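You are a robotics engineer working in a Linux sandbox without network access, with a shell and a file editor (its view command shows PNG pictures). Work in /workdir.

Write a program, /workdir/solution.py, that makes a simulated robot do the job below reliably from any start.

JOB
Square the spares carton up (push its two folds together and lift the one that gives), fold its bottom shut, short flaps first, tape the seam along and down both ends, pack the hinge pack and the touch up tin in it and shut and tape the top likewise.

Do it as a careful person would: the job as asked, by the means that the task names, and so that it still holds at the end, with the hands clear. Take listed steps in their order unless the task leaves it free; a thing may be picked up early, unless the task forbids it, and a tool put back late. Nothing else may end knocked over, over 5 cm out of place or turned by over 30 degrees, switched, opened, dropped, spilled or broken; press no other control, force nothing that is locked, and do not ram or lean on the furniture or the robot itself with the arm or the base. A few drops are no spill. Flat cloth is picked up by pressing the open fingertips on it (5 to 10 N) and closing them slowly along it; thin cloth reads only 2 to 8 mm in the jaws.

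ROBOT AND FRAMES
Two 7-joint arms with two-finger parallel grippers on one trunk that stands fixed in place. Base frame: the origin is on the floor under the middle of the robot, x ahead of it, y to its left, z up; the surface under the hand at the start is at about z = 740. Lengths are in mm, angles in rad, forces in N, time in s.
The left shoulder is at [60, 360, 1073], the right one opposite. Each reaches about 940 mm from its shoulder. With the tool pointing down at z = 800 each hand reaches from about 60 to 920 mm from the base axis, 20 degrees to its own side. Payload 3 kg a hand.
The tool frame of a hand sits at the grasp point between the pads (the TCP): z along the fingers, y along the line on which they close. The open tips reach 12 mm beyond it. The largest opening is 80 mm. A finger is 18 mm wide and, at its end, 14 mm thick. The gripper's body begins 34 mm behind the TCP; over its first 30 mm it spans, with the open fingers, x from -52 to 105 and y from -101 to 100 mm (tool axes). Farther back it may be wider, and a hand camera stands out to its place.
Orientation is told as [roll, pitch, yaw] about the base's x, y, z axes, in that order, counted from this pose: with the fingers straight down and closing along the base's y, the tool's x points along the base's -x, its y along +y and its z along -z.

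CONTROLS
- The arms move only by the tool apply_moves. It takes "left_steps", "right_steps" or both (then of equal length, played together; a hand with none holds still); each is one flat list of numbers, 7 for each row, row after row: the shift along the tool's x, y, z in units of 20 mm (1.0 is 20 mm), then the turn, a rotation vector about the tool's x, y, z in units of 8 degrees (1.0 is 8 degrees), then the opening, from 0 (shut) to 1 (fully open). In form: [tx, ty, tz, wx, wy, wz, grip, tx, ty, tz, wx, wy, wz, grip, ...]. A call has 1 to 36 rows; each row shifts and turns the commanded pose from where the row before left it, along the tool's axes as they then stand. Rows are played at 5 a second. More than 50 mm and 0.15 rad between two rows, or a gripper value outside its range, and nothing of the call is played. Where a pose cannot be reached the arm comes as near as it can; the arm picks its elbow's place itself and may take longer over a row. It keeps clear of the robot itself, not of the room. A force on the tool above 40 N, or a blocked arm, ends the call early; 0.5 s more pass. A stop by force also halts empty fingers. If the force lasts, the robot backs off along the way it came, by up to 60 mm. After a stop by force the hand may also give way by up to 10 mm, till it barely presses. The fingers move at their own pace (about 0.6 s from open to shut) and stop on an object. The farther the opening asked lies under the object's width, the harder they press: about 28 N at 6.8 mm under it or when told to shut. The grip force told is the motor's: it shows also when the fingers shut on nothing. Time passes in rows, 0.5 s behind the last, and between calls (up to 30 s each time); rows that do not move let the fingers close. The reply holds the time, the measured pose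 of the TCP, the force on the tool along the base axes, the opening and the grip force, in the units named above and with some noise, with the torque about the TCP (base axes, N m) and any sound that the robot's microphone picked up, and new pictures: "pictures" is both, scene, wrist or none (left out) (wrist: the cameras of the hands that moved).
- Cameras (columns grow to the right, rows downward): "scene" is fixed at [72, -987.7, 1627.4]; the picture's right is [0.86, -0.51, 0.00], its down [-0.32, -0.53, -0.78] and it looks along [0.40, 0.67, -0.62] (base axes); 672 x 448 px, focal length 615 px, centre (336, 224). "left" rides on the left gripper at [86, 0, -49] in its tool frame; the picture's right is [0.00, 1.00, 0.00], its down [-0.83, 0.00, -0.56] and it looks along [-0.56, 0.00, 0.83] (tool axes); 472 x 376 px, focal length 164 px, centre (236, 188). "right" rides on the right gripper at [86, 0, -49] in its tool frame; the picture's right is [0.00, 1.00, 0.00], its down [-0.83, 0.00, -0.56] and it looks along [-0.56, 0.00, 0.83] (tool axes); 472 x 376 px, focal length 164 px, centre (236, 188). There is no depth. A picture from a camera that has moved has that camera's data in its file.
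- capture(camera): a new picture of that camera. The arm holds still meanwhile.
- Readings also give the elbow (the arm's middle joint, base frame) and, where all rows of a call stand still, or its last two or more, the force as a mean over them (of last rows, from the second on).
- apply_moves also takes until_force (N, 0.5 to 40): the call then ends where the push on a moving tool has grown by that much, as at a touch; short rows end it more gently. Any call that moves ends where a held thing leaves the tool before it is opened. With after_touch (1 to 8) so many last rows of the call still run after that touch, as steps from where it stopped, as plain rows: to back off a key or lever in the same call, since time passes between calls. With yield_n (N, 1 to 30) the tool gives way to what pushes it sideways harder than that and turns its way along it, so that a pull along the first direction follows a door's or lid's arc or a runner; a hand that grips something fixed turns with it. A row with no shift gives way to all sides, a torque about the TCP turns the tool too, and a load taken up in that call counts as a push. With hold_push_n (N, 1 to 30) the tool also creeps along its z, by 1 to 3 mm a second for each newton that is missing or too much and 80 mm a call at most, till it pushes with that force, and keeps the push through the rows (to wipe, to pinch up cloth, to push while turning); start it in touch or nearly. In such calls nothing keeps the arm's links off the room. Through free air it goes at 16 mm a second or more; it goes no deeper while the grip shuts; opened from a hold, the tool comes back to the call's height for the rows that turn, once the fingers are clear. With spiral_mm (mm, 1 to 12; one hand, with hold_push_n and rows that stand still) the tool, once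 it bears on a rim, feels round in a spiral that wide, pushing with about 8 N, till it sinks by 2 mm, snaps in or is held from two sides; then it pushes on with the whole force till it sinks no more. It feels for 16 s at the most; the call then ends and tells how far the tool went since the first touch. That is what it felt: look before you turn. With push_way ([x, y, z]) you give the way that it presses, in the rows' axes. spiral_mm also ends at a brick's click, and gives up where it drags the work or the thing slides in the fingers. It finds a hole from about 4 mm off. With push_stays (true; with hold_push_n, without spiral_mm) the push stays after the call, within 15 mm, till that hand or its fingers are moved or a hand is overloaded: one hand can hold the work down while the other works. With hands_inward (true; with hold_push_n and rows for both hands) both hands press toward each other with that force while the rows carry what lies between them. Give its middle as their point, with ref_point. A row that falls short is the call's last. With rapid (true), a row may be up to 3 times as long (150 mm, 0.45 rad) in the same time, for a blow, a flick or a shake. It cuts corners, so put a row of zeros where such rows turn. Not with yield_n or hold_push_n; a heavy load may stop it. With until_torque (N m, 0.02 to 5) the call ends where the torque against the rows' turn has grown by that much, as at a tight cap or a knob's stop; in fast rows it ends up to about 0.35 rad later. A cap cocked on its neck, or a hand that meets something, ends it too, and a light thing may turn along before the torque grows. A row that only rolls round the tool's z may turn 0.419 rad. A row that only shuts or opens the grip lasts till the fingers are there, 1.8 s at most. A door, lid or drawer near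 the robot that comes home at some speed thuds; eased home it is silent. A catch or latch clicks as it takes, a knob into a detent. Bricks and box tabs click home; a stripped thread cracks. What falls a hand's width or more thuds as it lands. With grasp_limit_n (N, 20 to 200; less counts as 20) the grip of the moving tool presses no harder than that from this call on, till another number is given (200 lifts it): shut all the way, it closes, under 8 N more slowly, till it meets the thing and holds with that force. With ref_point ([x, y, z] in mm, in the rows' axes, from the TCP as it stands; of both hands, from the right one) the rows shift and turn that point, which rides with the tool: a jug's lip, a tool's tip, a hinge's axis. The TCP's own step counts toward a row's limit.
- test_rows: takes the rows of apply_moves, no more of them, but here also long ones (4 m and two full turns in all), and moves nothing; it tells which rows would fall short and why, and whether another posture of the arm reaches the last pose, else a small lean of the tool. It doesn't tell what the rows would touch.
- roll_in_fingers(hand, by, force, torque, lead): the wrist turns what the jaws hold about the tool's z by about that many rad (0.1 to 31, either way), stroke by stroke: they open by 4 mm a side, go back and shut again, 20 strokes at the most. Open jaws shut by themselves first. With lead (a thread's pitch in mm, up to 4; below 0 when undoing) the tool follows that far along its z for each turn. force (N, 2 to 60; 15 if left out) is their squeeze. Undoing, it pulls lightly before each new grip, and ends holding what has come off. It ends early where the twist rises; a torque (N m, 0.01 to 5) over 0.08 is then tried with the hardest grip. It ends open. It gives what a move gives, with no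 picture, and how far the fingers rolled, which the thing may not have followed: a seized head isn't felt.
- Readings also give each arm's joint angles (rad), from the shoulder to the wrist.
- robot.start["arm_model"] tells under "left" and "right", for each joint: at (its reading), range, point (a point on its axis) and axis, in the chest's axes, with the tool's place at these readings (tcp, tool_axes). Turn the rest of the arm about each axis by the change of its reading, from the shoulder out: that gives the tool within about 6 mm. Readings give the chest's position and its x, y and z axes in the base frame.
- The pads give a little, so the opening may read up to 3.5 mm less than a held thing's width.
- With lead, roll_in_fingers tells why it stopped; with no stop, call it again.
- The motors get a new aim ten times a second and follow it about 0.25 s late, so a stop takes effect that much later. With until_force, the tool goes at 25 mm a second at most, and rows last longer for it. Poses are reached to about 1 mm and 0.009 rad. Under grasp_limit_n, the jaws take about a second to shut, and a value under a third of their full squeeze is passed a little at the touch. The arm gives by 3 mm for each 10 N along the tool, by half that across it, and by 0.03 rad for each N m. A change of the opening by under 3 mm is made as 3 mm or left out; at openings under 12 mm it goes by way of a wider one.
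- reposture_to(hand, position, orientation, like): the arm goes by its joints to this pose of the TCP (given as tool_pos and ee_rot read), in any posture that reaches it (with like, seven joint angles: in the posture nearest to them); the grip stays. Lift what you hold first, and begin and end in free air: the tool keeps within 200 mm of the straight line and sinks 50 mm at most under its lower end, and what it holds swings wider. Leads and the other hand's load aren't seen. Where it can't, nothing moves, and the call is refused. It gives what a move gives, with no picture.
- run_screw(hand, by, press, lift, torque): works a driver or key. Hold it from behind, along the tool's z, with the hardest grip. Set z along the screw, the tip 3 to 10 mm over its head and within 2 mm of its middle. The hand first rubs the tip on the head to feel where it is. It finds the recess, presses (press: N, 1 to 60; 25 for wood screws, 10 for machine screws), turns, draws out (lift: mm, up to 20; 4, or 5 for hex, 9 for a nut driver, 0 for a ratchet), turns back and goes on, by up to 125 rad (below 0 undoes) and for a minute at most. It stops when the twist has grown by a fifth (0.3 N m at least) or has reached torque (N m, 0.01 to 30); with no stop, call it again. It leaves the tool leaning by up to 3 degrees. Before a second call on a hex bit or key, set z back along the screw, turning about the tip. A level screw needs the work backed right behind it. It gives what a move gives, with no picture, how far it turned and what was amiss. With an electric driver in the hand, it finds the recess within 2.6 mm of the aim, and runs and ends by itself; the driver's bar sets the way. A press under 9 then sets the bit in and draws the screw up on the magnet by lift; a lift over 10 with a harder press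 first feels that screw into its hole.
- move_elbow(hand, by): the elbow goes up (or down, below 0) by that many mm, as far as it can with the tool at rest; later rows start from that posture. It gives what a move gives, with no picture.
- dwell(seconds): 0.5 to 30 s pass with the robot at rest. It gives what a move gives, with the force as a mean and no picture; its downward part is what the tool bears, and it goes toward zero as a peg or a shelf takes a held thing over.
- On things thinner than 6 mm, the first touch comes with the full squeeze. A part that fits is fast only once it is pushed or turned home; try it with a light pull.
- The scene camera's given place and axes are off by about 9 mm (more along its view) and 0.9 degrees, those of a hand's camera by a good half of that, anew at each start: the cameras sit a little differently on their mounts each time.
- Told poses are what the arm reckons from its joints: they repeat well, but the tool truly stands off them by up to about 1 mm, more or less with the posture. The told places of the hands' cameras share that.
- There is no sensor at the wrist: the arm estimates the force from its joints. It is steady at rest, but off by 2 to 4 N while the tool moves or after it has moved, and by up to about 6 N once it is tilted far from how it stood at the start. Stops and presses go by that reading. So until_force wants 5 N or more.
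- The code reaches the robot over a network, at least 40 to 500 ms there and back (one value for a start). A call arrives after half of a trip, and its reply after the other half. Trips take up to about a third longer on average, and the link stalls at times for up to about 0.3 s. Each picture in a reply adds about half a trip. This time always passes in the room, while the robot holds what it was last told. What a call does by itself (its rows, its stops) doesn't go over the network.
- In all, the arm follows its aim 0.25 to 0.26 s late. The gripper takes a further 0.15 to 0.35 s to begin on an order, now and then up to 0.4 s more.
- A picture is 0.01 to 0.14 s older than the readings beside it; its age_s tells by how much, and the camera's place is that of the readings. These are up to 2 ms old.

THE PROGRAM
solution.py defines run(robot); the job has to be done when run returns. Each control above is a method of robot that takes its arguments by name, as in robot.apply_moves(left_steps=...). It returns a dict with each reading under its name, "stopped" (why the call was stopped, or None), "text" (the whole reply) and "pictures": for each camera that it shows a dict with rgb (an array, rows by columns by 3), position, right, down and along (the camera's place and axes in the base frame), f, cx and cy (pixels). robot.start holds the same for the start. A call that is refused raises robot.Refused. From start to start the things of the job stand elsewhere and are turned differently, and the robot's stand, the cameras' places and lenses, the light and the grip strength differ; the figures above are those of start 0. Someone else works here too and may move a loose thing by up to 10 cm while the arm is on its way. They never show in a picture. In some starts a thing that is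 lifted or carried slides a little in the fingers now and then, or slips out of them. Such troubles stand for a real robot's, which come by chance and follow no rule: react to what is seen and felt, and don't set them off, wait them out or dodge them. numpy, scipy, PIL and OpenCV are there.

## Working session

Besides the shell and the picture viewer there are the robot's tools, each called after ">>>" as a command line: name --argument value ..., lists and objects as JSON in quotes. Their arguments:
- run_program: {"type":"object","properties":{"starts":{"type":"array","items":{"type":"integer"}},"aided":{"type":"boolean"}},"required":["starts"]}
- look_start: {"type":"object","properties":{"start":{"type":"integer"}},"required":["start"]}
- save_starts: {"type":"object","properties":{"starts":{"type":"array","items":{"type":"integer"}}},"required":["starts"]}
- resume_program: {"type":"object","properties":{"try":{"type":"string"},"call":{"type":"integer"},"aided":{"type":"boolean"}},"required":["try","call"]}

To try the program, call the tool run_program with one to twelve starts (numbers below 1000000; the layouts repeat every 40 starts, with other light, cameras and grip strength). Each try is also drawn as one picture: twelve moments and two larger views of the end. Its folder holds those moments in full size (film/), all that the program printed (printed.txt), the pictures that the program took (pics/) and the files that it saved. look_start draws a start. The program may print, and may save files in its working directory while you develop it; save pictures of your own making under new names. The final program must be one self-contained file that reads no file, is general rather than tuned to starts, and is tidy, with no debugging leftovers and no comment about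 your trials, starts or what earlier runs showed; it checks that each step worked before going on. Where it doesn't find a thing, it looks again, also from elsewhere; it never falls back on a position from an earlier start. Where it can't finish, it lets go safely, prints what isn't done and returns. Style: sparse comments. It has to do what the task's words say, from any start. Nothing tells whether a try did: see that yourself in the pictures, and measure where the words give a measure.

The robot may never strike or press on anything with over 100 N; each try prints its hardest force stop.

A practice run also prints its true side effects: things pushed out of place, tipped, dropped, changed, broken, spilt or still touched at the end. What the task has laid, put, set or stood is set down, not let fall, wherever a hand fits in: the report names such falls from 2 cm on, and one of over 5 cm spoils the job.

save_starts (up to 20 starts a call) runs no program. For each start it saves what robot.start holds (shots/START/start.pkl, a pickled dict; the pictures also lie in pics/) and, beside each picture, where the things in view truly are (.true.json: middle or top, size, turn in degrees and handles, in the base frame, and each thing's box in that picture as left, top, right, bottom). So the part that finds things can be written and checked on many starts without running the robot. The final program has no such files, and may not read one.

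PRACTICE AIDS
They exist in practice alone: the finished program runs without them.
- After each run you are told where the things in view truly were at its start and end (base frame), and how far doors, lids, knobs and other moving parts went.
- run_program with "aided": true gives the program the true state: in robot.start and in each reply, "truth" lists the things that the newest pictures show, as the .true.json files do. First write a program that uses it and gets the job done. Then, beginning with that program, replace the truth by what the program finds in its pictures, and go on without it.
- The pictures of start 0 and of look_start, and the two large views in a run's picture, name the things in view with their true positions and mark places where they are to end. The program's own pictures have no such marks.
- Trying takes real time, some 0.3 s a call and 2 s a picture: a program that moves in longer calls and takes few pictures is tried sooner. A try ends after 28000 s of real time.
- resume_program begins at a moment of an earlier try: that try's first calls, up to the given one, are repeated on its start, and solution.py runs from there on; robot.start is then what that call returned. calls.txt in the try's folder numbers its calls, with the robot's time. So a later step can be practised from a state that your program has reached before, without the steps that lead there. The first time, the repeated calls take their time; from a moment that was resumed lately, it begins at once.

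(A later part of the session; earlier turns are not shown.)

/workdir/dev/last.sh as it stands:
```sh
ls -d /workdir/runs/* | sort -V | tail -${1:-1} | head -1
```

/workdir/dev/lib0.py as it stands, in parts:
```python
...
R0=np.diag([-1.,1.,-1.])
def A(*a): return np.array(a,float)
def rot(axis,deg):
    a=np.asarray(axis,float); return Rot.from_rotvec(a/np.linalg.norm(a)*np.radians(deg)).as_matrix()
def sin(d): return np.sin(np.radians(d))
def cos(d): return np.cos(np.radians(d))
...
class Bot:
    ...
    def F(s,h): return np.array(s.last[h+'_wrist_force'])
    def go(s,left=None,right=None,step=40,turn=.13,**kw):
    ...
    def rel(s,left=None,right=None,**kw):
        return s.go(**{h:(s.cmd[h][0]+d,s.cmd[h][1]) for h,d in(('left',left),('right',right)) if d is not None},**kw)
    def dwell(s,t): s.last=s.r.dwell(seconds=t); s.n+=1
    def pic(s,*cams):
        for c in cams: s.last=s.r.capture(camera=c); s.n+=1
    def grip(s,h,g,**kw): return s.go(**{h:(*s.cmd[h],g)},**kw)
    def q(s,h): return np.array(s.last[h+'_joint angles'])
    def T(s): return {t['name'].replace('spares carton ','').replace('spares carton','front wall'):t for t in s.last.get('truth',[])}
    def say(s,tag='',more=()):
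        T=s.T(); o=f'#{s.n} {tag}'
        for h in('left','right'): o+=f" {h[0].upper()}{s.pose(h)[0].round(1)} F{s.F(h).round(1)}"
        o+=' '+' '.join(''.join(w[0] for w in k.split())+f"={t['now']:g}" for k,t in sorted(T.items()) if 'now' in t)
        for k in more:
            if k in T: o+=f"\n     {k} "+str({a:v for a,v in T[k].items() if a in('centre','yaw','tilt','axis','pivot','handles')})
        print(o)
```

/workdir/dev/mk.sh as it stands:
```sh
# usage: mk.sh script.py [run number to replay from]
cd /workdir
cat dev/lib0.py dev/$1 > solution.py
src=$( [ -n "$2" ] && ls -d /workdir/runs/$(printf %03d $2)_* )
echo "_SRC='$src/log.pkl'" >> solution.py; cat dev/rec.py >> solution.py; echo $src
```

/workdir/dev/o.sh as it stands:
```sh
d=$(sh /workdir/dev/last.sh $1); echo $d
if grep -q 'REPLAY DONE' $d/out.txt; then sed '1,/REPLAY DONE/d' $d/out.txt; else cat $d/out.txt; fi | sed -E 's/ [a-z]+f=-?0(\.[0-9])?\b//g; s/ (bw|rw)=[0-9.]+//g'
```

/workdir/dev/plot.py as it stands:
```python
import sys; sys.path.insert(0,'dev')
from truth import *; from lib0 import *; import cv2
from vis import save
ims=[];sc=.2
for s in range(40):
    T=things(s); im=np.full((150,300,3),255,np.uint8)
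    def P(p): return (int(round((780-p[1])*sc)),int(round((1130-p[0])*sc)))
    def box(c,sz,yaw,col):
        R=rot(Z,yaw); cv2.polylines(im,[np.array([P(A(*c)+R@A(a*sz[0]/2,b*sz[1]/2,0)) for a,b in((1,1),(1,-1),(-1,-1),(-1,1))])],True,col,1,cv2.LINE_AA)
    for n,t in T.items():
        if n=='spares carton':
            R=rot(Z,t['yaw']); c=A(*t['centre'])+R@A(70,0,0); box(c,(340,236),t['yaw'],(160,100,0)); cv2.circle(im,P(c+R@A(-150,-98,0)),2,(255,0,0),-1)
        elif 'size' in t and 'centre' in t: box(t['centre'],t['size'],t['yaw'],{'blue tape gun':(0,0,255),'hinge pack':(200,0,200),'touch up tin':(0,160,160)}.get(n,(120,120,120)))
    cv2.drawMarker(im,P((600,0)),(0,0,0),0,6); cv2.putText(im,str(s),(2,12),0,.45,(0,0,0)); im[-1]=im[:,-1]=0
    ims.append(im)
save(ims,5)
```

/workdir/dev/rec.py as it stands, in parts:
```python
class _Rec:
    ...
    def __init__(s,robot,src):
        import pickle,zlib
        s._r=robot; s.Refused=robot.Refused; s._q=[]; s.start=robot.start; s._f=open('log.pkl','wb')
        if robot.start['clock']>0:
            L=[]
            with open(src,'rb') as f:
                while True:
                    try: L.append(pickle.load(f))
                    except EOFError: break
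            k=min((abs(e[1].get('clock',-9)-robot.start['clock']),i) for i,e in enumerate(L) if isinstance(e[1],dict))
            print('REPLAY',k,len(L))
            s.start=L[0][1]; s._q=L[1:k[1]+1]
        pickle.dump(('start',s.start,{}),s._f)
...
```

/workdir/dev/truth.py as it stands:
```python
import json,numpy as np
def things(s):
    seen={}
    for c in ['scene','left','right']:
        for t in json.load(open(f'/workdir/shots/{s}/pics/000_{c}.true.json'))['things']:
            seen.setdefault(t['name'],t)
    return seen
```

View /workdir/runs/029_start36/film.png

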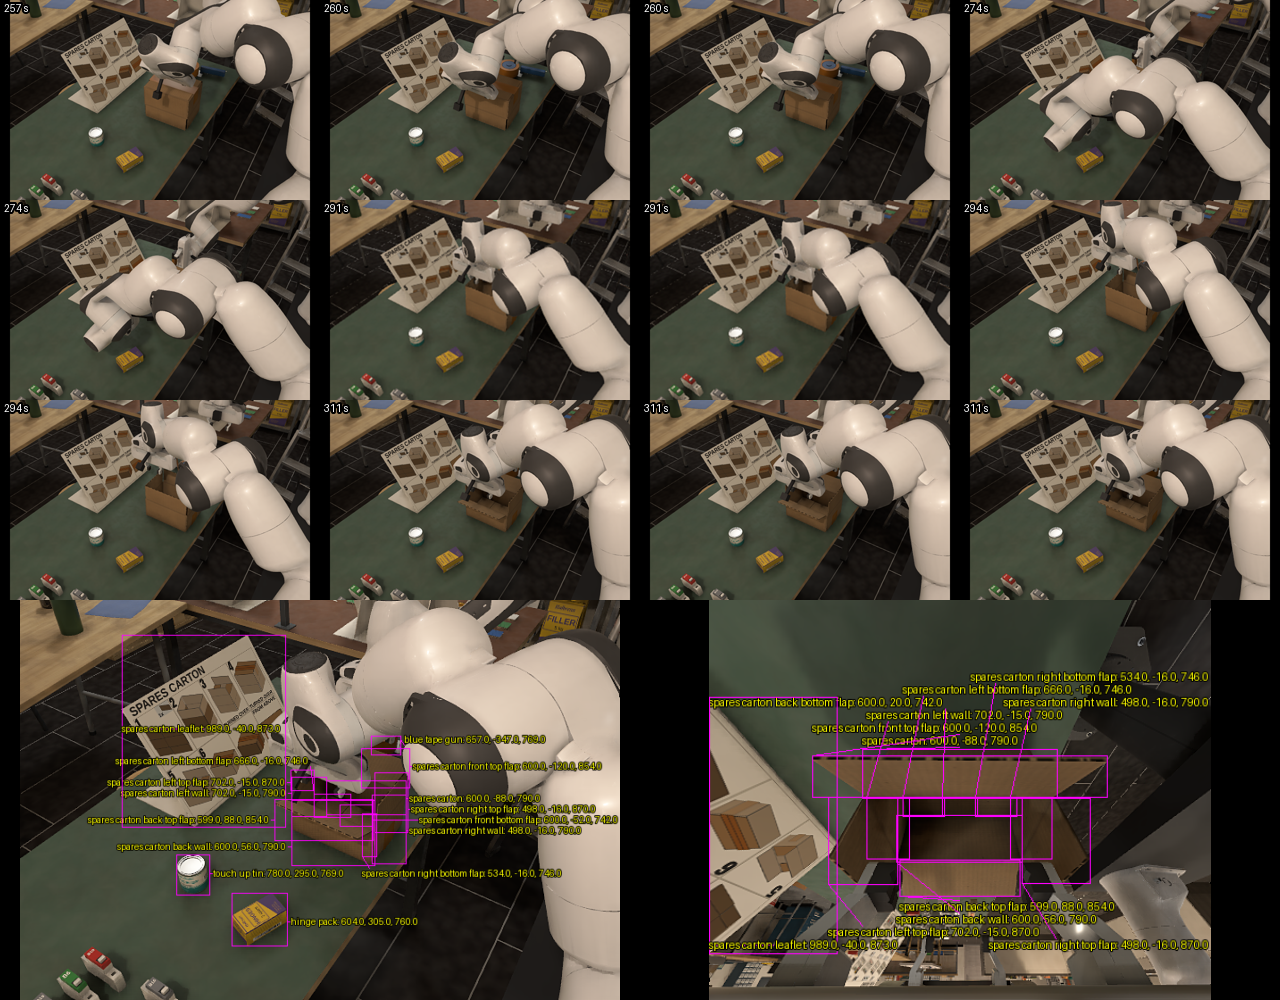

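```bash
cd /workdir; python3 -c "
import sys; sys.path.insert(0,'dev')
from truth import *
for k,v in things(36).items(): print(v)
"; python3 dev/plot.py; cat dev/h4.py; cat dev/e6.py | tail -30
```

```text
{'name': 'spares carton', 'centre': [650.0, 40.0, 742.0], 'size': [200.0, 96.0, 4.0], 'yaw': -90.0, 'tilt': 0, 'foot_top_z': [740.0, 743.0], 'box': [282, 255, 364, 303]}
{'name': 'hinge pack', 'centre': [604.0, 305.0, 760.0], 'size': [50.0, 90.0, 40.0], 'yaw': -20.0, 'tilt': 0, 'foot_top_z': [740.0, 780.0], 'box': [237, 328, 297, 376]}
{'name': 'spares carton inside', 'top': [608.0, 40.0, 813.0], 'size': [188.0, 128.0], 'yaw': -90.0}
{'name': 'touch up tin', 'centre': [780.0, 295.0, 769.0], 'size': [56.0, 56.0, 58.0], 'yaw': -169.0, 'tilt': 0, 'foot_top_z': [740.0, 798.0], 'box': [175, 285, 212, 330]}
{'name': 'spares carton back bottom flap', 'centre': [566.0, -100.0, 751.0], 'handles': [[539.0, -132.0, 751.0]], 'moves': 'turns', 'axis': [0.0, -1.0, 0.0], 'pivot': [602.0, -100.0, 751.0], 'now': 0.0, 'shut_open': [90.0, 0.0], 'box': [363, 202, 436, 268]}
{'name': 'spares carton back wall', 'centre': [650.0, -100.0, 751.0], 'moves': 'turns', 'axis': [-1.0, 0.0, 0.0], 'pivot': [650.0, -200.0, 749.0], 'now': 178.0, 'shut_open': [90.0, 0.0], 'box': [321, 187, 408, 256]}
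{'name': 'thumb screw', 'centre': [535.0, 610.0, 758.0], 'size': [24.0, 24.0, 28.0], 'yaw': -90.0, 'tilt': 0, 'foot_top_z': [744.0, 772.0]}
{'name': 'spares carton front bottom flap', 'centre': [566.0, 40.0, 742.0], 'handles': [[539.0, 72.0, 742.0]], 'moves': 'turns', 'axis': [0.0, 1.0, 0.0], 'pivot': [602.0, 40.0, 742.0], 'now': 0.0, 'shut_open': [90.0, 0.0], 'box': [325, 254, 406, 312]}
{'name': 'spares carton back top flap', 'centre': [734.0, -100.0, 751.0], 'handles': [[761.0, -100.0, 751.0]], 'moves': 'turns', 'axis': [0.0, 1.0, 0.0], 'pivot': [698.0, -100.0, 751.0], 'now': 0.0, 'shut_open': [90.0, 0.0], 'box': [295, 178, 369, 237]}
{'name': 'spares carton left bottom flap', 'centre': [570.0, 70.0, 748.0], 'handles': [[543.0, 48.0, 749.0]], 'moves': 'turns', 'axis': [0.0, -1.0, 0.03], 'pivot': [606.0, 70.0, 748.0], 'now': 0.0, 'shut_open': [90.0, 0.0], 'box': [323, 255, 390, 311]}
{'name': 'spares carton left wall', 'centre': [650.0, 70.0, 748.0], 'moves': 'turns', 'axis': [-1.0, 0.0, 0.0], 'pivot': [650.0, 0.0, 749.0], 'now': 2.0, 'shut_open': [90.0, 0.0], 'box': [283, 238, 360, 301]}
{'name': 'blue tape gun', 'centre': [659.0, -346.0, 769.0], 'size': [307.0, 125.0, 58.0], 'yaw': 10.0, 'tilt': 0, 'foot_top_z': [740.0, 798.0], 'handles': [[570.0, -379.0, 769.0]], 'box': [362, 120, 482, 175]}
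{'name': 'fault current switch', 'centre': [635.0, 640.0, 778.0], 'size': [36.0, 82.0, 75.0], 'yaw': -90.0, 'tilt': 0, 'foot_top_z': [740.0, 815.0]}
{'name': 'spares carton front top flap', 'centre': [734.0, 40.0, 742.0], 'handles': [[761.0, 40.0, 742.0]], 'moves': 'turns', 'axis': [0.0, -1.0, 0.0], 'pivot': [698.0, 40.0, 742.0], 'now': 0.0, 'shut_open': [90.0, 0.0], 'box': [254, 226, 322, 281]}
{'name': 'spares carton left top flap', 'centre': [730.0, 70.0, 748.0], 'handles': [[757.0, 70.0, 748.0]], 'moves': 'turns', 'axis': [0.0, 1.0, -0.03], 'pivot': [694.0, 70.0, 748.0], 'now': 0.0, 'shut_open': [90.0, 0.0], 'box': [256, 227, 322, 281]}
{'name': 'circuit breaker', 'centre': [635.0, 575.0, 778.0], 'size': [18.0, 82.0, 75.0], 'yaw': -90.0, 'tilt': 0, 'foot_top_z': [740.0, 815.0]}
def run(robot):
    b=Bot(robot)
    c=A(650,-30,740)
    def RL(t): return rot(X,-t)@rot(Z,-90)@R0
    def RR(t): return rot(X,t)@rot(Z,90)@R0
    e=A(-9,0,12)
    b.go(left=(c+A(0,200,150),RL(0),.3),right=(c+A(0,-190,150),RR(0),.3),pictures='both')
    ok=False
    for tl,hl,tr,hr,d in[(8,3,8,9,d) for d in(11,14,17,20,23,26)]:
        y=b.T()['front wall']['centre'][1]
        pl=A(650,y+105,740+hl)-RL(tl)@e; pr=A(650,y-245,740+hr)-RR(tr)@e
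        b.go(left=[(pl+10*Z,RL(tl)),(pl,RL(tl))],right=[(pr+10*Z,RR(tr)),(pr,RR(tr))],step=20)
        print(tl,hl,tr,hr,d)
        b.rel(left=-d*Y,right=d*Y,step=2); b.say('sq')
        b.rel(right=12*Z,step=3); b.say('lift')
        if b.T()['left wall']['now']>4: ok=True;break
        b.rel(right=-12*Z,step=3)
        b.rel(left=d*Y,right=-d*Y,step=6)
    b.rel(right=12*Z+Y,step=3); b.say('lift')
    b.rel(right=12*Z+Y,step=3); b.say('lift')

    a0=b.pose('left')[0]+b.pose('left')[1]@e; a0[0]=650; a0[2]=743.5
    def W(t,sq):
        tl=np.clip(t-50,8,32)
        a=a0+Z*max(0,18*sin(tl)-2.5)
        cc=a0+A(0,-200-140*cos(t),140*sin(t))
        return (a-sq*Y-RL(tl)@e,RL(tl)),(cc+sq*Y-RR(8)@e,RR(8))
    def arc(ts,sq,**k):
        w=[W(t,sq) for t in ts]
        b.go(left=[x[0] for x in w],right=[x[1] for x in w],step=6,**k); b.say(f'arc{ts[-1]}',['front wall'])
    arc([22,26,30],5);arc([35,40,45],3);arc([50,55,60],2);arc([65,70,75],2,pictures='both');arc([80,85,90],2,pictures='both')
    arc([85,80,75,70],2);arc([65,60],2)
    arc([65,70,75,80,85,90,95,100],2);
    arc([105,110],2)
    arc([105,100,95,90],2)
    b.rel(right=A(0,-15,15),step=3);b.say('rel')
    b.rel(right=A(0,-60,20),left=A(0,30,80),step=10);b.say('rel',['front wall','back wall'])
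    T=b.T(); bw=A(*T['back wall']['centre']); fw=A(*T['front wall']['centre'])
    Rg=rot(Y,-90)@RL(0)
    pg=bw+A(-118+16,0,0)
    b.go(left=[(A(600,220,1000),RL(0),.7),(A(500,0,960),RL(0))],right=[(A(600,-300,1000),RR(0)),(A(520,-400,1050),R0)])
    b.go(left=(pg-50*X,Rg),pictures='both'); print(b.q('left'))
    b.go(left=(pg,Rg),step=15); b.grip('left',0,grasp_limit_n=20); b.say('grip',['front wall']); print(b.last['left_gripper_width'],b.last['left_grasp_force'])
    e0=A(fw[0]+118,bw[1],740)
    def roll(a,dz=0):
        e1=A(e0[0]-(e0[0]-580)*a/90,bw[1],740+dz)
        return e1+rot(Y,a)@(pg-e0),rot(Y,a)@Rg
    for a in(30,60,90):
        b.go(left=[roll(t) for t in range(a-25,a+1,5)],pictures='scene'); b.say(f'roll{a}',['front wall','back wall'])
    b.rel(left=10*Z,step=3); b.say('up',['front wall','back wall'])
    b.rel(left=-10*Z,step=3); b.say('down',['front wall','back wall'])
    b.grip('left',.5,pictures='both'); b.say('rel',['front wall','back wall'])
    b.rel(left=60*Z)
    def ctr():
        T=b.T(); c=(A(*T['front wall']['centre'])+A(*T['back wall']['centre']))/2; c[2]=0; return c
    c=ctr()
    def two(L,yaw=0,**k):
        Q=rot(Z,yaw)
        b.go(left=[(c+Q@(A(0,y,z)-RL(t)@A(0,0,12)),Q@RL(t),.3) for y,z,t in L],right=[(c+Q@(A(0,-y,z)-RR(t)@A(0,0,12)),Q@RR(t),.3) for y,z,t in L],**k)
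    two([(150,1020,20),(130,955,20)],pictures='both')
    two([(120,955,85)],pictures='both'); print(b.q('left'),b.q('right'))
    two([(100,955,85),(80,945,85),(66,930,85)],step=6); b.say('in')
    two([(64,916,88)],step=4); b.say('in')
    two([(64,911,88)],step=4); b.say('in')
    two([(64,930,85),(66,960,85),(75,990,85)],step=8); b.say('out',['front wall','back wall'])
    c=ctr()
    two([(130,1020,20)])
    b.go(left=(pg,Rg),step=15); b.grip('left',0,grasp_limit_n=20); b.say('grip',['front wall']); print(b.last['left_gripper_width'],b.last['left_grasp_force'])
    e0=A(fw[0]+118,bw[1],740)
    def roll(a,dz=0):
        e1=A(e0[0]-(e0[0]-580)*a/90,bw[1],740+dz)
        return e1+rot(Y,a)@(pg-e0),rot(Y,a)@Rg
    for a in(30,60,90):
        b.go(left=[roll(t) for t in range(a-25,a+1,5)],pictures='scene'); b.say(f'roll{a}',['front wall','back wall'])
    b.rel(left=10*Z,step=3); b.say('up',['front wall','back wall'])
    b.rel(left=-10*Z,step=3); b.say('down',['front wall','back wall'])
    b.grip('left',.5,pictures='both'); b.say('rel',['front wall','back wall'])
    b.rel(left=60*Z)
    def ctr():
        T=b.T(); c=(A(*T['front wall']['centre'])+A(*T['back wall']['centre']))/2; c[2]+=44; return c
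    c=ctr()
    def two(L,**k):
        Q=rot(Z,180)
        b.go(left=[(c+p,R,g) for p,R,g in L],right=[(c+Q@p,Q@R,g) for p,R,g in L],**k)
    def end(u,v,z,t=77,rho=0,g=1.):
        R=RL(t)@rot(Z,rho); return A(v,u,z)-R@A(9,-40*g-14,12),R,g
    two([end(150,0,120,20),end(135,0,45)],pictures='both'); print(b.q('left'),b.q('right'))
    two([end(101.75-r*sin(a)+2*cos(a),0,r*cos(a)+2*sin(a)) for a,r in((-8,40),(10,37),(30,35),(50,35),(70,35),(90,35))],step=6); b.say('short')
    two([end(67,0,-2)],step=6); b.say('short')
    for rho,g in((20,1),(35,.9),(42,.75),(45,.6),(45,.45),(45,.3),(45,.2)):
        g0=b.g['left']
        two([end(67,0,-2,77,rho,x) for x in np.linspace(g0,g,4)[1:]],step=1.5 if g<1 else 5); b.say(f'long {rho} {g}')
    b.pic('scene')
    two([end(67,0,-2,77,45,x) for x in np.linspace(.2,.8,10)[1:]],step=1.5); b.say('open')
    two([end(67,0,20,77,45,.8)],step=5); b.say('lift')
    two([end(125,0,25,77,45,.8)],step=8); b.say('out',['front wall','back wall'])
    two([end(150,-50,120,20)],pictures='both')
```

```bash
cd /workdir; sed -i "s/if robot.start\['clock'\]>0:/if robot.start['clock']>0 and src!='\/log.pkl':/" dev/rec.py
cat > dev/e15.py <<'E'
def run(robot):
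    b=Bot(robot)
    def RL(t): return rot(X,-t)@rot(Z,-90)@R0
    def RR(t): return rot(X,t)@rot(Z,90)@R0
    c=A(600.5,-16,838)
    b.go(left=(A(620,280,960),rot(Z,-110)@R0,1),right=(A(560,-330,1050),RR(0)),pictures='both')
    t=b.T()['hinge pack']; p=A(*t['centre']); R=rot(Z,t['yaw']-90)@R0
    p[2]=778
    b.go(left=[(p+60*Z,R),(p,R)],step=20); b.grip('left',0,grasp_limit_n=20); b.dwell(1); b.say('grip'); print(b.last['left_gripper_width'],b.last['left_grasp_force'])
    b.rel(left=30*Z,step=8); b.dwell(1); b.say('lift',['hinge pack']);print(b.last['left_gripper_width'],b.last['left_grasp_force'])
    R=rot(Z,-179)@R0
    b.go(left=[(p+150*Z,R),(A(c[0]-42,c[1],930),R)],pictures='both'); b.say('over',['hinge pack']); print(b.q('left'))
    for z in(860,830,818,812,808,805):
        b.go(left=(A(c[0]-42,c[1],z),R),step=10); b.say(f'z{z}')
        if b.F('left')[2]>20: break
    b.say('in',['hinge pack'])
    b.grip('left',.8,pictures='wrist'); b.say('rel',['hinge pack'])
    b.rel(left=130*Z,step=15,pictures='both'); b.say('up',['hinge pack','front wall'])
    b.go(left=[(A(620,200,960),rot(Z,-90)@R0,1),(A(720,280,960),R0,1)],pictures='both')
    t=b.T()['touch up tin']; p=A(*t['centre']); R=R0
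    p[2]=794
    b.go(left=[(p+60*Z,R),(p,R)],step=20); b.grip('left',0,grasp_limit_n=20); b.dwell(1); b.say('grip'); print(b.last['left_gripper_width'],b.last['left_grasp_force'])
    b.rel(left=30*Z,step=8); b.dwell(1); b.say('lift',['touch up tin']);print(b.last['left_gripper_width'],b.last['left_grasp_force'])
    b.go(left=[(p+150*Z,R),(A(c[0]+42,c[1],945),R)],pictures='both'); b.say('over',['touch up tin']); print(b.q('left'))
    for z in(860,830,818,812,808,805):
        b.go(left=(A(c[0]+42,c[1],z),R),step=10); b.say(f'z{z}')
        if b.F('left')[2]>20: break
    b.say('in',['touch up tin'])
    b.grip('left',.85,pictures='wrist'); b.say('rel',['touch up tin'])
    b.rel(left=130*Z,step=15,pictures='both'); b.say('up',['touch up tin','front wall'])
E
sh dev/mk.sh e15.py
```

```text
(no output)
```

>>> resume_program --try "029_start36" --call 142 --aided true

```text
start 36: the program ran to its end; ended at 370 s after 30 calls; force stops 0; side effects: none; picture: runs/030_start36/film.png
truly, at the start (base frame, mm): spares carton middle [650.0, 40.0, 742.0], turned -90.0 degrees; hinge pack middle [604.0, 305.0, 760.0], turned -20.0 degrees; spares carton inside top [608.0, 40.0, 813.0], turned -90.0 degrees; touch up tin middle [780.0, 295.0, 769.0], turned -169.0 degrees; spares carton back bottom flap middle [566.0, -100.0, 751.0], turned to 0.0 degrees (shut 90.0, open 0.0); spares carton back wall middle [650.0, -100.0, 751.0], turned to 178.0 degrees (shut 90.0, open 0.0); thumb screw middle [535.0, 610.0, 758.0], turned -90.0 degrees; spares carton front bottom flap middle [566.0, 40.0, 742.0], turned to 0.0 degrees (shut 90.0, open 0.0); spares carton back top flap middle [734.0, -100.0, 751.0], turned to 0.0 degrees (shut 90.0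, open 0.0); spares carton left bottom flap middle [570.0, 70.0, 748.0], turned to 0.0 degrees (shut 90.0, open 0.0); spares carton left wall middle [650.0, 70.0, 748.0], turned to 2.0 degrees (shut 90.0, open 0.0); blue tape gun middle [659.0, -346.0, 769.0], turned 10.0 degrees; fault current switch middle [635.0, 640.0, 778.0], turned -90.0 degrees; spares carton front top flap middle [734.0, 40.0, 742.0], turned to 0.0 degrees (shut 90.0, open 0.0); spares carton left top flap middle [730.0, 70.0, 748.0], turned to 0.0 degrees (shut 90.0, open 0.0); circuit breaker middle [635.0, 575.0, 778.0], turned -90.0 degrees
truly, at the end (base frame, mm): spares carton middle [600.0, -90.0, 790.0], turned 179.0 degrees; hinge pack middle [561.0, -18.0, 767.0], turned -90.0 degrees; spares carton inside top [601.0, -18.0, 748.0], turned 179.0 degrees; touch up tin middle [644.0, -18.0, 776.0], turned -171.0 degrees; spares carton left top flap middle [703.0, -19.0, 870.0], turned to -0.4 degrees (shut 90.0, open 0.0); spares carton back top flap middle [603.0, 86.0, 854.0], turned to -63.9 degrees (shut 90.0, open 0.0); spares carton front top flap middle [600.0, -121.0, 854.0], turned to -62.7 degrees (shut 90.0, open 0.0); spares carton right top flap middle [500.0, -16.0, 870.0], turned to 0.3 degrees (shut 90.0, open 0.0); spares carton left wall middle [703.0, -19.0, 790.0], turned to 89.9 degrees (shut 90.0, open 0.0); spares carton back wall middle [602.0, 54.0, 790.0], turned to 90.1 degrees (shut 90.0, open 0.0); spares carton left bottom flap middle [667.0, -19.0, 745.0], turned to 89.7 degrees (shut 90.0, open 0.0); spares carton back bottom flap middle [602.0, 18.0, 742.0], turned to 90.0 degrees (shut 90.0, open 0.0); spares carton front bottom flap middle [601.0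, -54.0, 742.0], turned to 90.0 degrees (shut 90.0, open 0.0); spares carton right wall middle [499.0, -16.0, 790.0], turned to 89.9 degrees (shut 90.0, open 0.0); spares carton right bottom flap middle [535.0, -17.0, 745.0], turned to 89.7 degrees (shut 90.0, open 0.0); blue tape gun middle [657.0, -347.0, 769.0], turned 10.0 degrees
truly, parts that move: spares carton back bottom flap turns from 90 (shut) to 0 (open) degrees: 0 at the start, 0 to 90.2 on the way, 90 at the end; spares carton back wall turns from 90 (shut) to 0 (open) degrees: 178 at the start, 90.1 to 178 on the way, 90.1 at the end; spares carton front bottom flap turns from 90 (shut) to 0 (open) degrees: 0 at the start, 0 to 90.2 on the way, 90 at the end; spares carton back top flap turns from 90 (shut) to 0 (open) degrees: 0 at the start, -126 to 0 on the way, -63.9 at the end; spares carton left bottom flap turns from 90 (shut) to 0 (open) degrees: 0 at the start, 0 to 89.9 on the way, 89.7 at the end; spares carton left wall turns from 90 (shut) to 0 (open) degrees: 2 at the start, 2 to 89.9 on the way, 89.9 at the end; spares carton front top flap turns from 90 (shut) to 0 (open) degrees: 0 at the start, -123.1 to 0.7 on the way, -62.7 at the end; spares carton left top flap turns from 90 (shut) to 0 (open) degrees: 0 at the start, -0.4 to 0 on the way, -0.4 at the end
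```

```bash
cd /workdir; sh dev/o.sh
```

```text
/workdir/runs/030_start36
#4 grip L[603.  304.6 777.6] F[-0.9  0.2 -2.1] R[ 560.8 -330.1 1048.9] F[ 0.2 -0.6 -0.5] bbf=90.2 btf=-63.9 ftf=-62.7 lbf=89.8 lw=89.9 rbf=89.8
49.2 16.8
#6 lift L[602.9 304.3 807.2] F[-0.3 -0.7 -3.9] R[ 560.9 -330.1 1048.9] F[ 0.1 -0.6 -0.3] bbf=90.2 btf=-63.9 ftf=-62.7 lbf=89.8 lw=89.9 rbf=89.8
     hinge pack {'centre': [603.0, 305.0, 790.0], 'yaw': -20.0, 'tilt': 0}
49.2 16.2
#7 over L[558. -16. 930.] F[-1.1  0.4 -2.5] R[ 560.8 -330.  1049. ] F[ 0.5 -0.7 -0.5] bbf=90.2 btf=-63.9 fbf=90.2 ftf=-62.7 lbf=89.8 lw=89.9 rbf=89.8
     hinge pack {'centre': [559.0, -16.0, 912.0], 'yaw': -89.0, 'tilt': 0}
[-0.07  0.53  0.78  1.9  -0.46  0.9  -2.18]
#8 z860 L[558.3 -16.4 860.3] F[-0.5  0.6 -2.4] R[ 560.9 -330.3 1048.5] F[-0.1 -0.7 -0.3] bbf=90.2 btf=-63.9 fbf=90.2 ftf=-62.7 lbf=89.8 lw=89.9 rbf=89.8
#9 z830 L[557.8 -16.9 829.8] F[-0.9 -1.1 -0.8] R[ 560.8 -330.3 1048.5] F[-0.2 -0.8  0.2] bbf=90.2 btf=-63.9 fbf=90.2 ftf=-62.7 lbf=89.8 lw=89.9 rbf=89.8
#10 z818 L[557.9 -16.5 818.2] F[-0.9 -0.7 -0.3] R[ 560.9 -330.3 1048.5] F[-0.2 -0.8  0.2] bbf=90.2 btf=-63.9 fbf=90.2 ftf=-62.7 lbf=89.8 lw=89.9 rbf=89.8
#11 z812 L[558.4 -16.9 814.2] F[-1.7  0.3  3.9] R[ 560.8 -330.2 1048.5] F[-0.2 -0.8  0.1] bbf=90.2 btf=-67.5 fbf=90.2 ftf=-65.8 lbf=89.8 lw=89.9 rbf=89.8
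#12 z808 L[558.5 -16.9 811.3] F[-2.4 -0.1  6.4] R[ 560.7 -330.3 1048.6] F[-0.3 -0.8  0.1] bbf=90.2 btf=-74.4 fbf=90.2 ftf=-71.7 lbf=89.8 lw=89.9 rbf=89.8
#13 z805 L[558.6 -16.9 809.5] F[-3.3  0.2  8.3] R[ 560.7 -330.3 1048.6] F[-0.2 -0.8  0. ] bbf=90.1 btf=-79.8 fbf=90.1 ftf=-76.3 lbf=89.8 lw=89.9 rbf=89.8
#13 in L[558.6 -16.9 809.5] F[-3.3  0.2  8.3] R[ 560.7 -330.3 1048.6] F[-0.2 -0.8  0. ] bbf=90.1 btf=-79.8 fbf=90.1 ftf=-76.3 lbf=89.8 lw=89.9 rbf=89.8
     hinge pack {'centre': [560.0, -17.0, 792.0], 'yaw': -89.0, 'tilt': 0}
#14 rel L[558.8 -17.2 811.7] F[-1.9 -1.1  1.9] R[ 560.8 -330.3 1048.5] F[-0.3 -0.6  0.3] bbf=90.1 btf=-74.1 fbf=90.1 ftf=-71.6 lbf=89.7 lw=89.9 rbf=89.7
     hinge pack {'centre': [560.0, -17.0, 767.0], 'yaw': -89.0, 'tilt': 0}
#15 up L[558.5 -16.7 934.7] F[-0.5  0.  -2.7] R[ 561.  -330.2 1048.4] F[-0.1 -0.9  0.3] bbf=90.1 btf=-63.9 fbf=90.1 ftf=-62.7 lbf=89.7 lw=89.9 rbf=89.7
     hinge pack {'centre': [560.0, -17.0, 767.0], 'yaw': -89.0, 'tilt': 0}
     front wall {'centre': [600.0, -88.0, 790.0], 'yaw': -180.0, 'tilt': 90}
#19 grip L[778.2 294.8 793.6] F[-0.8 -0.6 -1.3] R[ 560.9 -330.3 1048.5] F[ 0.1 -0.1 -0.2] bbf=90.1 btf=-63.9 ftf=-62.7 lbf=89.7 lw=89.9
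55.3 19.7
#21 lift L[779.2 295.1 822.6] F[-1.  -0.6 -3.8] R[ 560.9 -330.3 1048.5] F[-0.2 -0.3 -0.6] bbf=90.1 btf=-63.9 ftf=-62.7 lbf=89.7 lw=89.9
     touch up tin {'centre': [781.0, 295.0, 798.0], 'yaw': -169.0, 'tilt': 0}
55.3 19.5
#22 over L[641.3 -17.5 944.3] F[-0.8  0.6 -2.3] R[ 561.  -330.1 1048.4] F[-0.4  0.2 -0.2] bbf=90.1 btf=-63.9 fbf=90.1 ftf=-62.7 lbf=89.7 lw=89.9 rbf=89.7
     touch up tin {'centre': [643.0, -17.0, 918.0], 'yaw': -171.0, 'tilt': 0}
[ 0.35  0.59  0.28  1.59 -0.18  0.99  0.68]
#23 z860 L[641.8 -17.3 860.8] F[-0.8 -0.9 -2.3] R[ 561.  -329.9 1048.5] F[-0.2 -0.1 -0.2] bbf=90.1 btf=-63.9 fbf=90.1 ftf=-62.7 lbf=89.7 lw=89.9 rbf=89.7
#24 z830 L[641.5 -17.2 829.9] F[-1.5  0.1 -0.8] R[ 561.  -329.9 1048.5] F[-0.3 -0.1 -0.3] bbf=90.1 btf=-63.9 fbf=90.1 ftf=-62.7 lbf=89.7 lw=89.9 rbf=89.7
#25 z818 L[641.5 -17.  818. ] F[-0.6 -0.4 -0.6] R[ 561.  -329.9 1048.5] F[-0.4 -0.1 -0.1] bbf=90.1 btf=-63.9 fbf=90.1 ftf=-62.7 lbf=89.7 lw=89.9 rbf=89.7
#26 z812 L[641.8 -17.5 814.2] F[-1.7 -0.1  3.9] R[ 560.9 -329.9 1048.5] F[-0.2  0.  -0.4] bbf=90.1 btf=-67.9 fbf=90.1 ftf=-64.7 lbf=89.7 lw=89.9 rbf=89.7
#27 z808 L[642.  -17.8 812.3] F[-0.9 -1.   6.5] R[ 560.9 -329.9 1048.5] F[-0.2 -0.1 -0.2] bbf=90.1 btf=-72.5 fbf=90.1 ftf=-70 lbf=89.7 lw=89.9 rbf=89.7
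#28 z805 L[642.1 -18.1 810.4] F[-1.2 -1.3  7.4] R[ 560.8 -329.9 1048.6] F[-0.3  0.  -0.2] bbf=90.1 btf=-77.4 fbf=90.1 ftf=-75.1 lbf=89.7 lw=89.9 rbf=89.7
#28 in L[642.1 -18.1 810.4] F[-1.2 -1.3  7.4] R[ 560.8 -329.9 1048.6] F[-0.3  0.  -0.2] bbf=90.1 btf=-77.4 fbf=90.1 ftf=-75.1 lbf=89.7 lw=89.9 rbf=89.7
     touch up tin {'centre': [644.0, -18.0, 784.0], 'yaw': -171.0, 'tilt': 0}
#29 rel L[642.3 -18.4 812. ] F[-1.3 -0.7  3.1] R[ 560.9 -329.9 1048.5] F[-0.2  0.  -0.3] bbf=90 btf=-73.3 fbf=90 ftf=-70.9 lbf=89.7 lw=89.9 rbf=89.7
     touch up tin {'centre': [644.0, -18.0, 776.0], 'yaw': -171.0, 'tilt': 0}
#30 up L[641.6 -16.4 934.4] F[-0.3  0.3 -0.8] R[ 561.  -329.9 1048.4] F[-0.1 -0.1 -0.2] bbf=90 btf=-63.9 fbf=90 ftf=-62.7 lbf=89.7 lw=89.9 rbf=89.7
     touch up tin {'centre': [644.0, -18.0, 776.0], 'yaw': -171.0, 'tilt': 0}
     front wall {'centre': [600.0, -90.0, 790.0], 'yaw': 179.0, 'tilt': 90}
```

```bash
cd /workdir
cat > dev/e16.py <<'E'
def run(robot):
    b=Bot(robot)
    def RL(t): return rot(X,-t)@rot(Z,-90)@R0
    def RR(t): return rot(X,t)@rot(Z,90)@R0
    c=A(601,-18,838)
    def two(L,**k):
        Q=rot(Z,180)
        b.go(left=[(c+p,R,g) for p,R,g in L],right=[(c+Q@p,Q@R,g) for p,R,g in L],**k)
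    def sp(v,z,t=45): return A(0,v,z)-RL(t)@A(-9,0,12),RL(t),.8
    def at(a,r=52): return sp(71.75-r*sin(a)+2*cos(a),r*cos(a)+2*sin(a))
    two([sp(150,110,20),sp(155,15),sp(125,15)],step=20)
    a0=-70
    for a1 in(-20,0,15,30,45,60):
        two([at(a) for a in np.linspace(a0,a1,6)],step=6); b.say(f'in{a1}')
        a0=(a1-63)/2-15
        two([at(a) for a in np.linspace(a1,a0,6)],step=6); b.say(f'  out')
    two([sp(130,110,20)],pictures='both'); b.say('up',['front wall'])
E
sh dev/mk.sh e16.py; tail -1 runs/030_start36/calls.txt
```

```text
172 369.5 s apply_moves
```

>>> resume_program --try "030_start36" --call 172 --aided true

```text
start 36: the program ran to its end; ended at 415 s after 14 calls; force stops 0; side effects: none; picture: runs/031_start36/film.png
truly, at the start (base frame, mm): spares carton middle [650.0, 40.0, 742.0], turned -90.0 degrees; hinge pack middle [604.0, 305.0, 760.0], turned -20.0 degrees; spares carton inside top [608.0, 40.0, 813.0], turned -90.0 degrees; touch up tin middle [780.0, 295.0, 769.0], turned -169.0 degrees; spares carton back bottom flap middle [566.0, -100.0, 751.0], turned to 0.0 degrees (shut 90.0, open 0.0); spares carton back wall middle [650.0, -100.0, 751.0], turned to 178.0 degrees (shut 90.0, open 0.0); thumb screw middle [535.0, 610.0, 758.0], turned -90.0 degrees; spares carton front bottom flap middle [566.0, 40.0, 742.0], turned to 0.0 degrees (shut 90.0, open 0.0); spares carton back top flap middle [734.0, -100.0, 751.0], turned to 0.0 degrees (shut 90.0, open 0.0); spares carton left bottom flap middle [570.0, 70.0, 748.0], turned to 0.0 degrees (shut 90.0, open 0.0); spares carton left wall middle [650.0, 70.0, 748.0], turned to 2.0 degrees (shut 90.0, open 0.0); blue tape gun middle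 [659.0, -346.0, 769.0], turned 10.0 degrees; fault current switch middle [635.0, 640.0, 778.0], turned -90.0 degrees; spares carton front top flap middle [734.0, 40.0, 742.0], turned to 0.0 degrees (shut 90.0, open 0.0); spares carton left top flap middle [730.0, 70.0, 748.0], turned to 0.0 degrees (shut 90.0, open 0.0); circuit breaker middle [635.0, 575.0, 778.0], turned -90.0 degrees
truly, at the end (base frame, mm): spares carton middle [601.0, -90.0, 790.0], turned 180.0 degrees; hinge pack middle [561.0, -19.0, 767.0], turned -89.0 degrees; spares carton front top flap middle [601.0, -84.0, 873.0], turned to 9.1 degrees (shut 90.0, open 0.0); spares carton back top flap middle [601.0, 48.0, 873.0], turned to 8.7 degrees (shut 90.0, open 0.0); spares carton back wall middle [601.0, 54.0, 790.0], turned to 90.1 degrees (shut 90.0, open 0.0); spares carton left top flap middle [703.0, -18.0, 870.0], turned to -0.4 degrees (shut 90.0, open 0.0); spares carton right top flap middle [499.0, -18.0, 870.0], turned to 0.3 degrees (shut 90.0, open 0.0); spares carton right wall middle [499.0, -18.0, 790.0], turned to 89.9 degrees (shut 90.0, open 0.0); blue tape gun middle [657.0, -347.0, 769.0], turned 10.0 degrees; spares carton leaflet middle [989.0, -40.0, 873.0], turned -90.0 degrees; circuit breaker middle [635.0, 525.0, 778.0], turned -90.0 degrees
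truly, parts that move: spares carton back bottom flap turns from 90 (shut) to 0 (open) degrees: 0 at the start, 0 to 90.1 on the way, 90 at the end; spares carton back wall turns from 90 (shut) to 0 (open) degrees: 178 at the start, 90.1 to 178 on the way, 90.1 at the end; spares carton front bottom flap turns from 90 (shut) to 0 (open) degrees: 0 at the start, 0 to 90.2 on the way, 90 at the end; spares carton back top flap turns from 90 (shut) to 0 (open) degrees: 0 at the start, -79.8 to 63 on the way, 8.7 at the end; spares carton left bottom flap turns from 90 (shut) to 0 (open) degrees: 0 at the start, 0 to 89.7 on the way, 89.7 at the end; spares carton left wall turns from 90 (shut) to 0 (open) degrees: 2 at the start, 2 to 89.9 on the way, 89.9 at the end; spares carton front top flap turns from 90 (shut) to 0 (open) degrees: 0 at the start, -76.3 to 63.7 on the way, 9.1 at the end; spares carton left top flap turns from 90 (shut) to 0 (open) degrees: 0 at the start, -0.4 to 0 on the way, -0.4 at the end
```

```bash
cd /workdir; sh dev/o.sh | sed -E 's/ (bbf|fbf|lbf|rbf|lw)=[0-9.]+//g'
```

```text
/workdir/runs/031_start36
#2 in-20 L[600.2  88.9 889. ] F[-1.   2.6 -4.2] R[ 602.  -124.5  888.8] F[ 0.6 -3.9 -1.4] btf=-20.8 ftf=-20.2
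#3   out L[600.2 113.5 867.9] F[-1.9 -0.3 -2.8] R[ 601.4 -148.6  867.6] F[ 0.7 -0.4 -0.9] btf=-45.4 ftf=-44.2
#4 in0 L[599.7  70.8 892.8] F[-0.6  3.3 -4.2] R[ 601.8 -106.4  892.9] F[ 1.  -1.7  0.2]
#5   out L[600.  107.2 875.3] F[-2.3 -0.8 -3. ] R[ 601.9 -143.6  874.6] F[-0.2  0.2 -1.5] btf=-25.1 ftf=-23.5
#6 in15 L[600.3  57.5 892.1] F[-1.2  2.  -3.6] R[601.5 -93.8 892. ] F[-0.3 -3.  -0.5] btf=13.6 ftf=14.2
#7   out L[600.1 103.3 880.7] F[-1.   0.2 -3.7] R[ 601.5 -139.   880.6] F[ 0.6 -1.1 -0.4] btf=-10.5 ftf=-9.3
#8 in30 L[600.2  44.7 887.5] F[-1.8  3.7 -3.5] R[602.1 -80.1 887.6] F[ 1.9 -2.   0.8] btf=28.3 ftf=29.5
#9   out L[600.2  97.3 885. ] F[-0.3 -0.9 -3.1] R[ 601.5 -133.1  884.9] F[-0.7 -0.3 -0.7] btf=4.3 ftf=6.1
#10 in45 L[600.6  32.8 879.9] F[-0.4  2.8 -3.1] R[601.9 -69.3 880.5] F[ 1.4 -3.5  1.5] btf=43.5 ftf=43.6
#11   out L[599.9  90.6 888. ] F[-0.5 -0.8 -3.5] R[ 601.8 -126.6  888. ] F[ 1.  -0.9  0.5] btf=7.5 ftf=7.3
#12 in60 L[600.2  25.2 870.1] F[-1.1  4.4  1.4] R[601.9 -61.1 870.2] F[-1.9 -5.   3.9] btf=63 ftf=63.7
#13   out L[600.   84.7 891.2] F[-1.1 -1.5 -2.7] R[ 601.6 -120.7  890.3] F[-0.4  0.3 -0.2] btf=8.7 ftf=9.1
#14 up L[600.3 124.3 957.4] F[ 0.4 -0.2 -1.6] R[ 601.7 -159.9  957. ] F[-0.1 -0.9  0.1] btf=8.7 ftf=9.1
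     front wall {'centre': [601.0, -90.0, 790.0], 'yaw': 180.0, 'tilt': 90}
```

```bash
cd /workdir
cat > dev/e17.py <<'E'
def run(robot):
    b=Bot(robot)
    def RL(t): return rot(X,-t)@rot(Z,-90)@R0
    def RR(t): return rot(X,t)@rot(Z,90)@R0
    c=A(601,-18,838); e=A(-9,0,12)
    def two(L,yaw=0,**k):
        P=rot(Z,yaw); Q=rot(Z,180+yaw)
        b.go(left=[(c+P@p,P@R,g) for p,R,g in L],right=[(c+Q@p,Q@R,g) for p,R,g in L],**k)
    def sp(v,z,t=45,g=.8): return A(0,v,z)-RL(t)@e,RL(t),g
    def at(a,r=52,h=71.75,t=45): return sp(h-r*sin(a)+2*cos(a),r*cos(a)+2*sin(a),t)
    two([sp(150,110,20),sp(155,15),sp(125,15)],step=20)
    two([at(a) for a in np.linspace(-70,17,9)],step=6); b.say('in')
    two([at(-15),sp(110,100,20)],step=8); b.say('out')
    c[2]=834
    def carry(L,t=15,**k):
        def f(z,yaw,u,s):
            Q=rot(Z,yaw+s); return c+Q@(A(0,u,z)-RL(t)@e),Q@RL(t),.9
        b.go(left=[f(*a,0) for a in L],right=[f(*a,180) for a in L],**k)
    carry([(100,a,120) for a in range(0,91,15)]); b.say('round')
    two([sp(118,52,15)]+[at(a,50,101.75,15) for a in range(0,86,12)],90,step=6); b.say('short',['front wall'])
    two([at(a,50,101.75,15) for a in(70,55,40,25)],90,step=6); b.say('back',['front wall'])
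    carry([(45,90,120),(-30,90,118)],step=15); carry([(-30,90,99)],step=5); b.say('sq',['front wall'])
    for a1 in(60,30,0):
        carry([(-28,a,99) for a in range(a1+27,a1-1,-3)],step=15); b.say('turned',['front wall'])
    carry([(-30,0,115)],step=4); carry([(100,0,125)],pictures='both'); b.say('rel',['front wall','back wall'])
    def ctr():
        T=b.T(); c=(A(*T['front wall']['centre'])+A(*T['back wall']['centre']))/2; c[2]+=44; return c,(T['front wall']['yaw']+45)%90-45
    c,yaw=ctr()
    def end(u,v,z,t=77,rho=0,g=1.):
        R=RL(t)@rot(Z,rho); return A(v,u,z)-R@A(9,-40*g-14,12),R,g
    two([end(135,0,120,20),end(125,8,55)],yaw,pictures='both'); print(b.q('left'),b.q('right'))
    two([end(77,8,45),end(77,0,30),end(70,0,14),end(67,0,-2)],yaw,step=6); b.say('short',['front wall'])
    for rho,g in((20,1),(35,.9),(42,.75),(45,.6),(45,.45),(45,.3),(45,.2)):
        g0=b.g['left']
        two([end(67,0,-2,77,rho,x) for x in np.linspace(g0,g,4)[1:]],yaw,step=1.5 if g<1 else 5); b.say(f'long {rho} {g}')
    b.pic('scene')
    two([end(67,0,-2,77,45,x) for x in np.linspace(.2,.8,10)[1:]],yaw,step=1.5); b.say('open')
    two([end(67,0,20,77,45,.8)],yaw,step=5); b.say('lift')
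    two([end(125,0,25,77,45,.8)],yaw,step=8); b.say('out',['front wall','back wall'])
    def lng(u,v,z,rho,g=1.):
        R=RL(77)@rot(Z,rho); return A(v,u,z)-R@A(9,40*g,12),R,g
    two([lng(125,48,75,-25),lng(72,48,75,-25)],yaw,step=15)
    for v,z,rho in((46,40,-25),(42,22,-20),(40,4,0)):
        two([lng(72,v,z,rho)],yaw,step=5); b.say('crease',['front wall'])
    two([lng(72,40,60,0),lng(72,40,80,0)],yaw,step=6); b.say('up',['front wall'])
    two([end(150,-50,120,20)],yaw,pictures='both')
E
sh dev/mk.sh e17.py
```

```text
(no output)
```

>>> resume_program --try "030_start36" --call 172 --aided true

```text
start 36: the program ran to its end; ended at 393 s after 5 calls; force stops 1, the hardest at 55 N; side effects: spares carton left top is still touched; spares carton right top is still touched; picture: runs/032_start36/film.png
truly, at the start (base frame, mm): spares carton middle [650.0, 40.0, 742.0], turned -90.0 degrees; hinge pack middle [604.0, 305.0, 760.0], turned -20.0 degrees; spares carton inside top [608.0, 40.0, 813.0], turned -90.0 degrees; touch up tin middle [780.0, 295.0, 769.0], turned -169.0 degrees; spares carton back bottom flap middle [566.0, -100.0, 751.0], turned to 0.0 degrees (shut 90.0, open 0.0); spares carton back wall middle [650.0, -100.0, 751.0], turned to 178.0 degrees (shut 90.0, open 0.0); thumb screw middle [535.0, 610.0, 758.0], turned -90.0 degrees; spares carton front bottom flap middle [566.0, 40.0, 742.0], turned to 0.0 degrees (shut 90.0, open 0.0); spares carton back top flap middle [734.0, -100.0, 751.0], turned to 0.0 degrees (shut 90.0, open 0.0); spares carton left bottom flap middle [570.0, 70.0, 748.0], turned to 0.0 degrees (shut 90.0, open 0.0); spares carton left wall middle [650.0, 70.0, 748.0],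 turned to 2.0 degrees (shut 90.0, open 0.0); blue tape gun middle [659.0, -346.0, 769.0], turned 10.0 degrees; fault current switch middle [635.0, 640.0, 778.0], turned -90.0 degrees; spares carton front top flap middle [734.0, 40.0, 742.0], turned to 0.0 degrees (shut 90.0, open 0.0); spares carton left top flap middle [730.0, 70.0, 748.0], turned to 0.0 degrees (shut 90.0, open 0.0); circuit breaker middle [635.0, 575.0, 778.0], turned -90.0 degrees
truly, at the end (base frame, mm): spares carton middle [601.0, -89.0, 790.0], turned 180.0 degrees; hinge pack middle [561.0, -18.0, 767.0], turned -89.0 degrees; spares carton inside top [601.0, -18.0, 748.0], turned 180.0 degrees; touch up tin middle [644.0, -17.0, 776.0], turned -170.0 degrees; spares carton left top flap middle [676.0, -18.0, 858.0], turned to 48.4 degrees (shut 90.0, open 0.0); spares carton right top flap middle [527.0, -18.0, 857.0], turned to 50.9 degrees (shut 90.0, open 0.0); spares carton left wall middle [703.0, -18.0, 790.0], turned to 89.9 degrees (shut 90.0, open 0.0); spares carton right wall middle [499.0, -17.0, 790.0], turned to 89.9 degrees (shut 90.0, open 0.0); spares carton front top flap middle [601.0, -95.0, 873.0], turned to -9.6 degrees (shut 90.0, open 0.0); spares carton back top flap middle [601.0, 59.0, 873.0], turned to -8.0 degrees (shut 90.0, open 0.0); spares carton left bottom flap middle [667.0, -18.0, 745.0], turned to 89.7 degrees (shut 90.0, open 0.0); spares carton right bottom flap middle [535.0, -18.0, 745.0], turned to 89.7 degrees (shut 90.0, open 0.0); spares carton back wall middle [601.0, 54.0, 790.0], turned to 90.1 degrees (shut 90.0, open 0.0); spares carton front bottom flap middle [601.0, -54.0, 742.0], turned to 90.0 degrees (shut 90.0, open 0.0); spares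 carton back bottom flap middle [601.0, 19.0, 742.0], turned to 90.0 degrees (shut 90.0, open 0.0); spares carton leaflet middle [989.0, -40.0, 873.0], turned -90.0 degrees
truly, parts that move: spares carton back bottom flap turns from 90 (shut) to 0 (open) degrees: 0 at the start, 0 to 90.1 on the way, 90 at the end; spares carton back wall turns from 90 (shut) to 0 (open) degrees: 178 at the start, 90.1 to 178 on the way, 90.1 at the end; spares carton front bottom flap turns from 90 (shut) to 0 (open) degrees: 0 at the start, 0 to 90.1 on the way, 90 at the end; spares carton back top flap turns from 90 (shut) to 0 (open) degrees: 0 at the start, -63.9 to 16.5 on the way, -8 at the end; spares carton left bottom flap turns from 90 (shut) to 0 (open) degrees: 0 at the start, 0 to 89.7 on the way, 89.7 at the end; spares carton left wall turns from 90 (shut) to 0 (open) degrees: 2 at the start, 2 to 89.9 on the way, 89.9 at the end; spares carton front top flap turns from 90 (shut) to 0 (open) degrees: 0 at the start, -62.7 to 16.5 on the way, -9.6 at the end; spares carton left top flap turns from 90 (shut) to 0 (open) degrees: 0 at the start, -0.4 to 48.5 on the way, 48.4 at the end
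CRASH
```

```bash
cd /workdir; sh dev/o.sh | sed -E 's/ (bbf|fbf|lbf|rbf|lw)=[0-9.]+//g'
```

```text
/workdir/runs/032_start36
#2 in L[600.2  55.6 891.5] F[-1.1  2.8 -2.1] R[601.4 -91.  891.6] F[ 0.2 -3.6  0.8] btf=16.5 ftf=16.5
#3 out L[600.  104.5 947.4] F[-1.7 -0.4 -3.9] R[ 601.4 -140.8  946.4] F[ 0.7 -0.1 -1.2] btf=-8 ftf=-7.4
  [4] right hand out of reach, approached as far as the arm can: row 19 (row 19: the arm is stretched; short by 6.0 mm and 0.035 rad)
#4 round L[468.  -19.1 943.5] F[-1.8 -0.9 -0.4] R[732.8 -22.8 943.6] F[-0.4 -0.7 -0.4] btf=-8 ftf=-7.4
  [5] stopped in row 25 (left hand): the force on the tool passed its limit at 55 N (the readings are from after the stop); the commanded pose is now the measured one
Traceback (most recent call last):
  File "solution.py", line 156, in run
    try: _run(_Rec(robot,_SRC))
         ~~~~^^^^^^^^^^^^^^^^^^
  File "solution.py", line 93, in run
    two([sp(118,52,15)]+[at(a,50,101.75,15) for a in range(0,86,12)],90,step=6); b.say('short',['front wall'])
    ~~~^^^^^^^^^^^^^^^^^^^^^^^^^^^^^^^^^^^^^^^^^^^^^^^^^^^^^^^^^^^^^^^^^^^^^^^^
  File "solution.py", line 81, in two
    b.go(left=[(c+P@p,P@R,g) for p,R,g in L],right=[(c+Q@p,Q@R,g) for p,R,g in L],**k)
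    ~~~~^^^^^^^^^^^^^^^^^^^^^^^^^^^^^^^^^^^^^^^^^^^^^^^^^^^^^^^^^^^^^^^^^^^^^^^^^^^^^^
  File "solution.py", line 56, in go
    assert 'passed its limit' not in s.last['text']
           ^^^^^^^^^^^^^^^^^^^^^^^^^^^^^^^^^^^^^^^^
AssertionError
```

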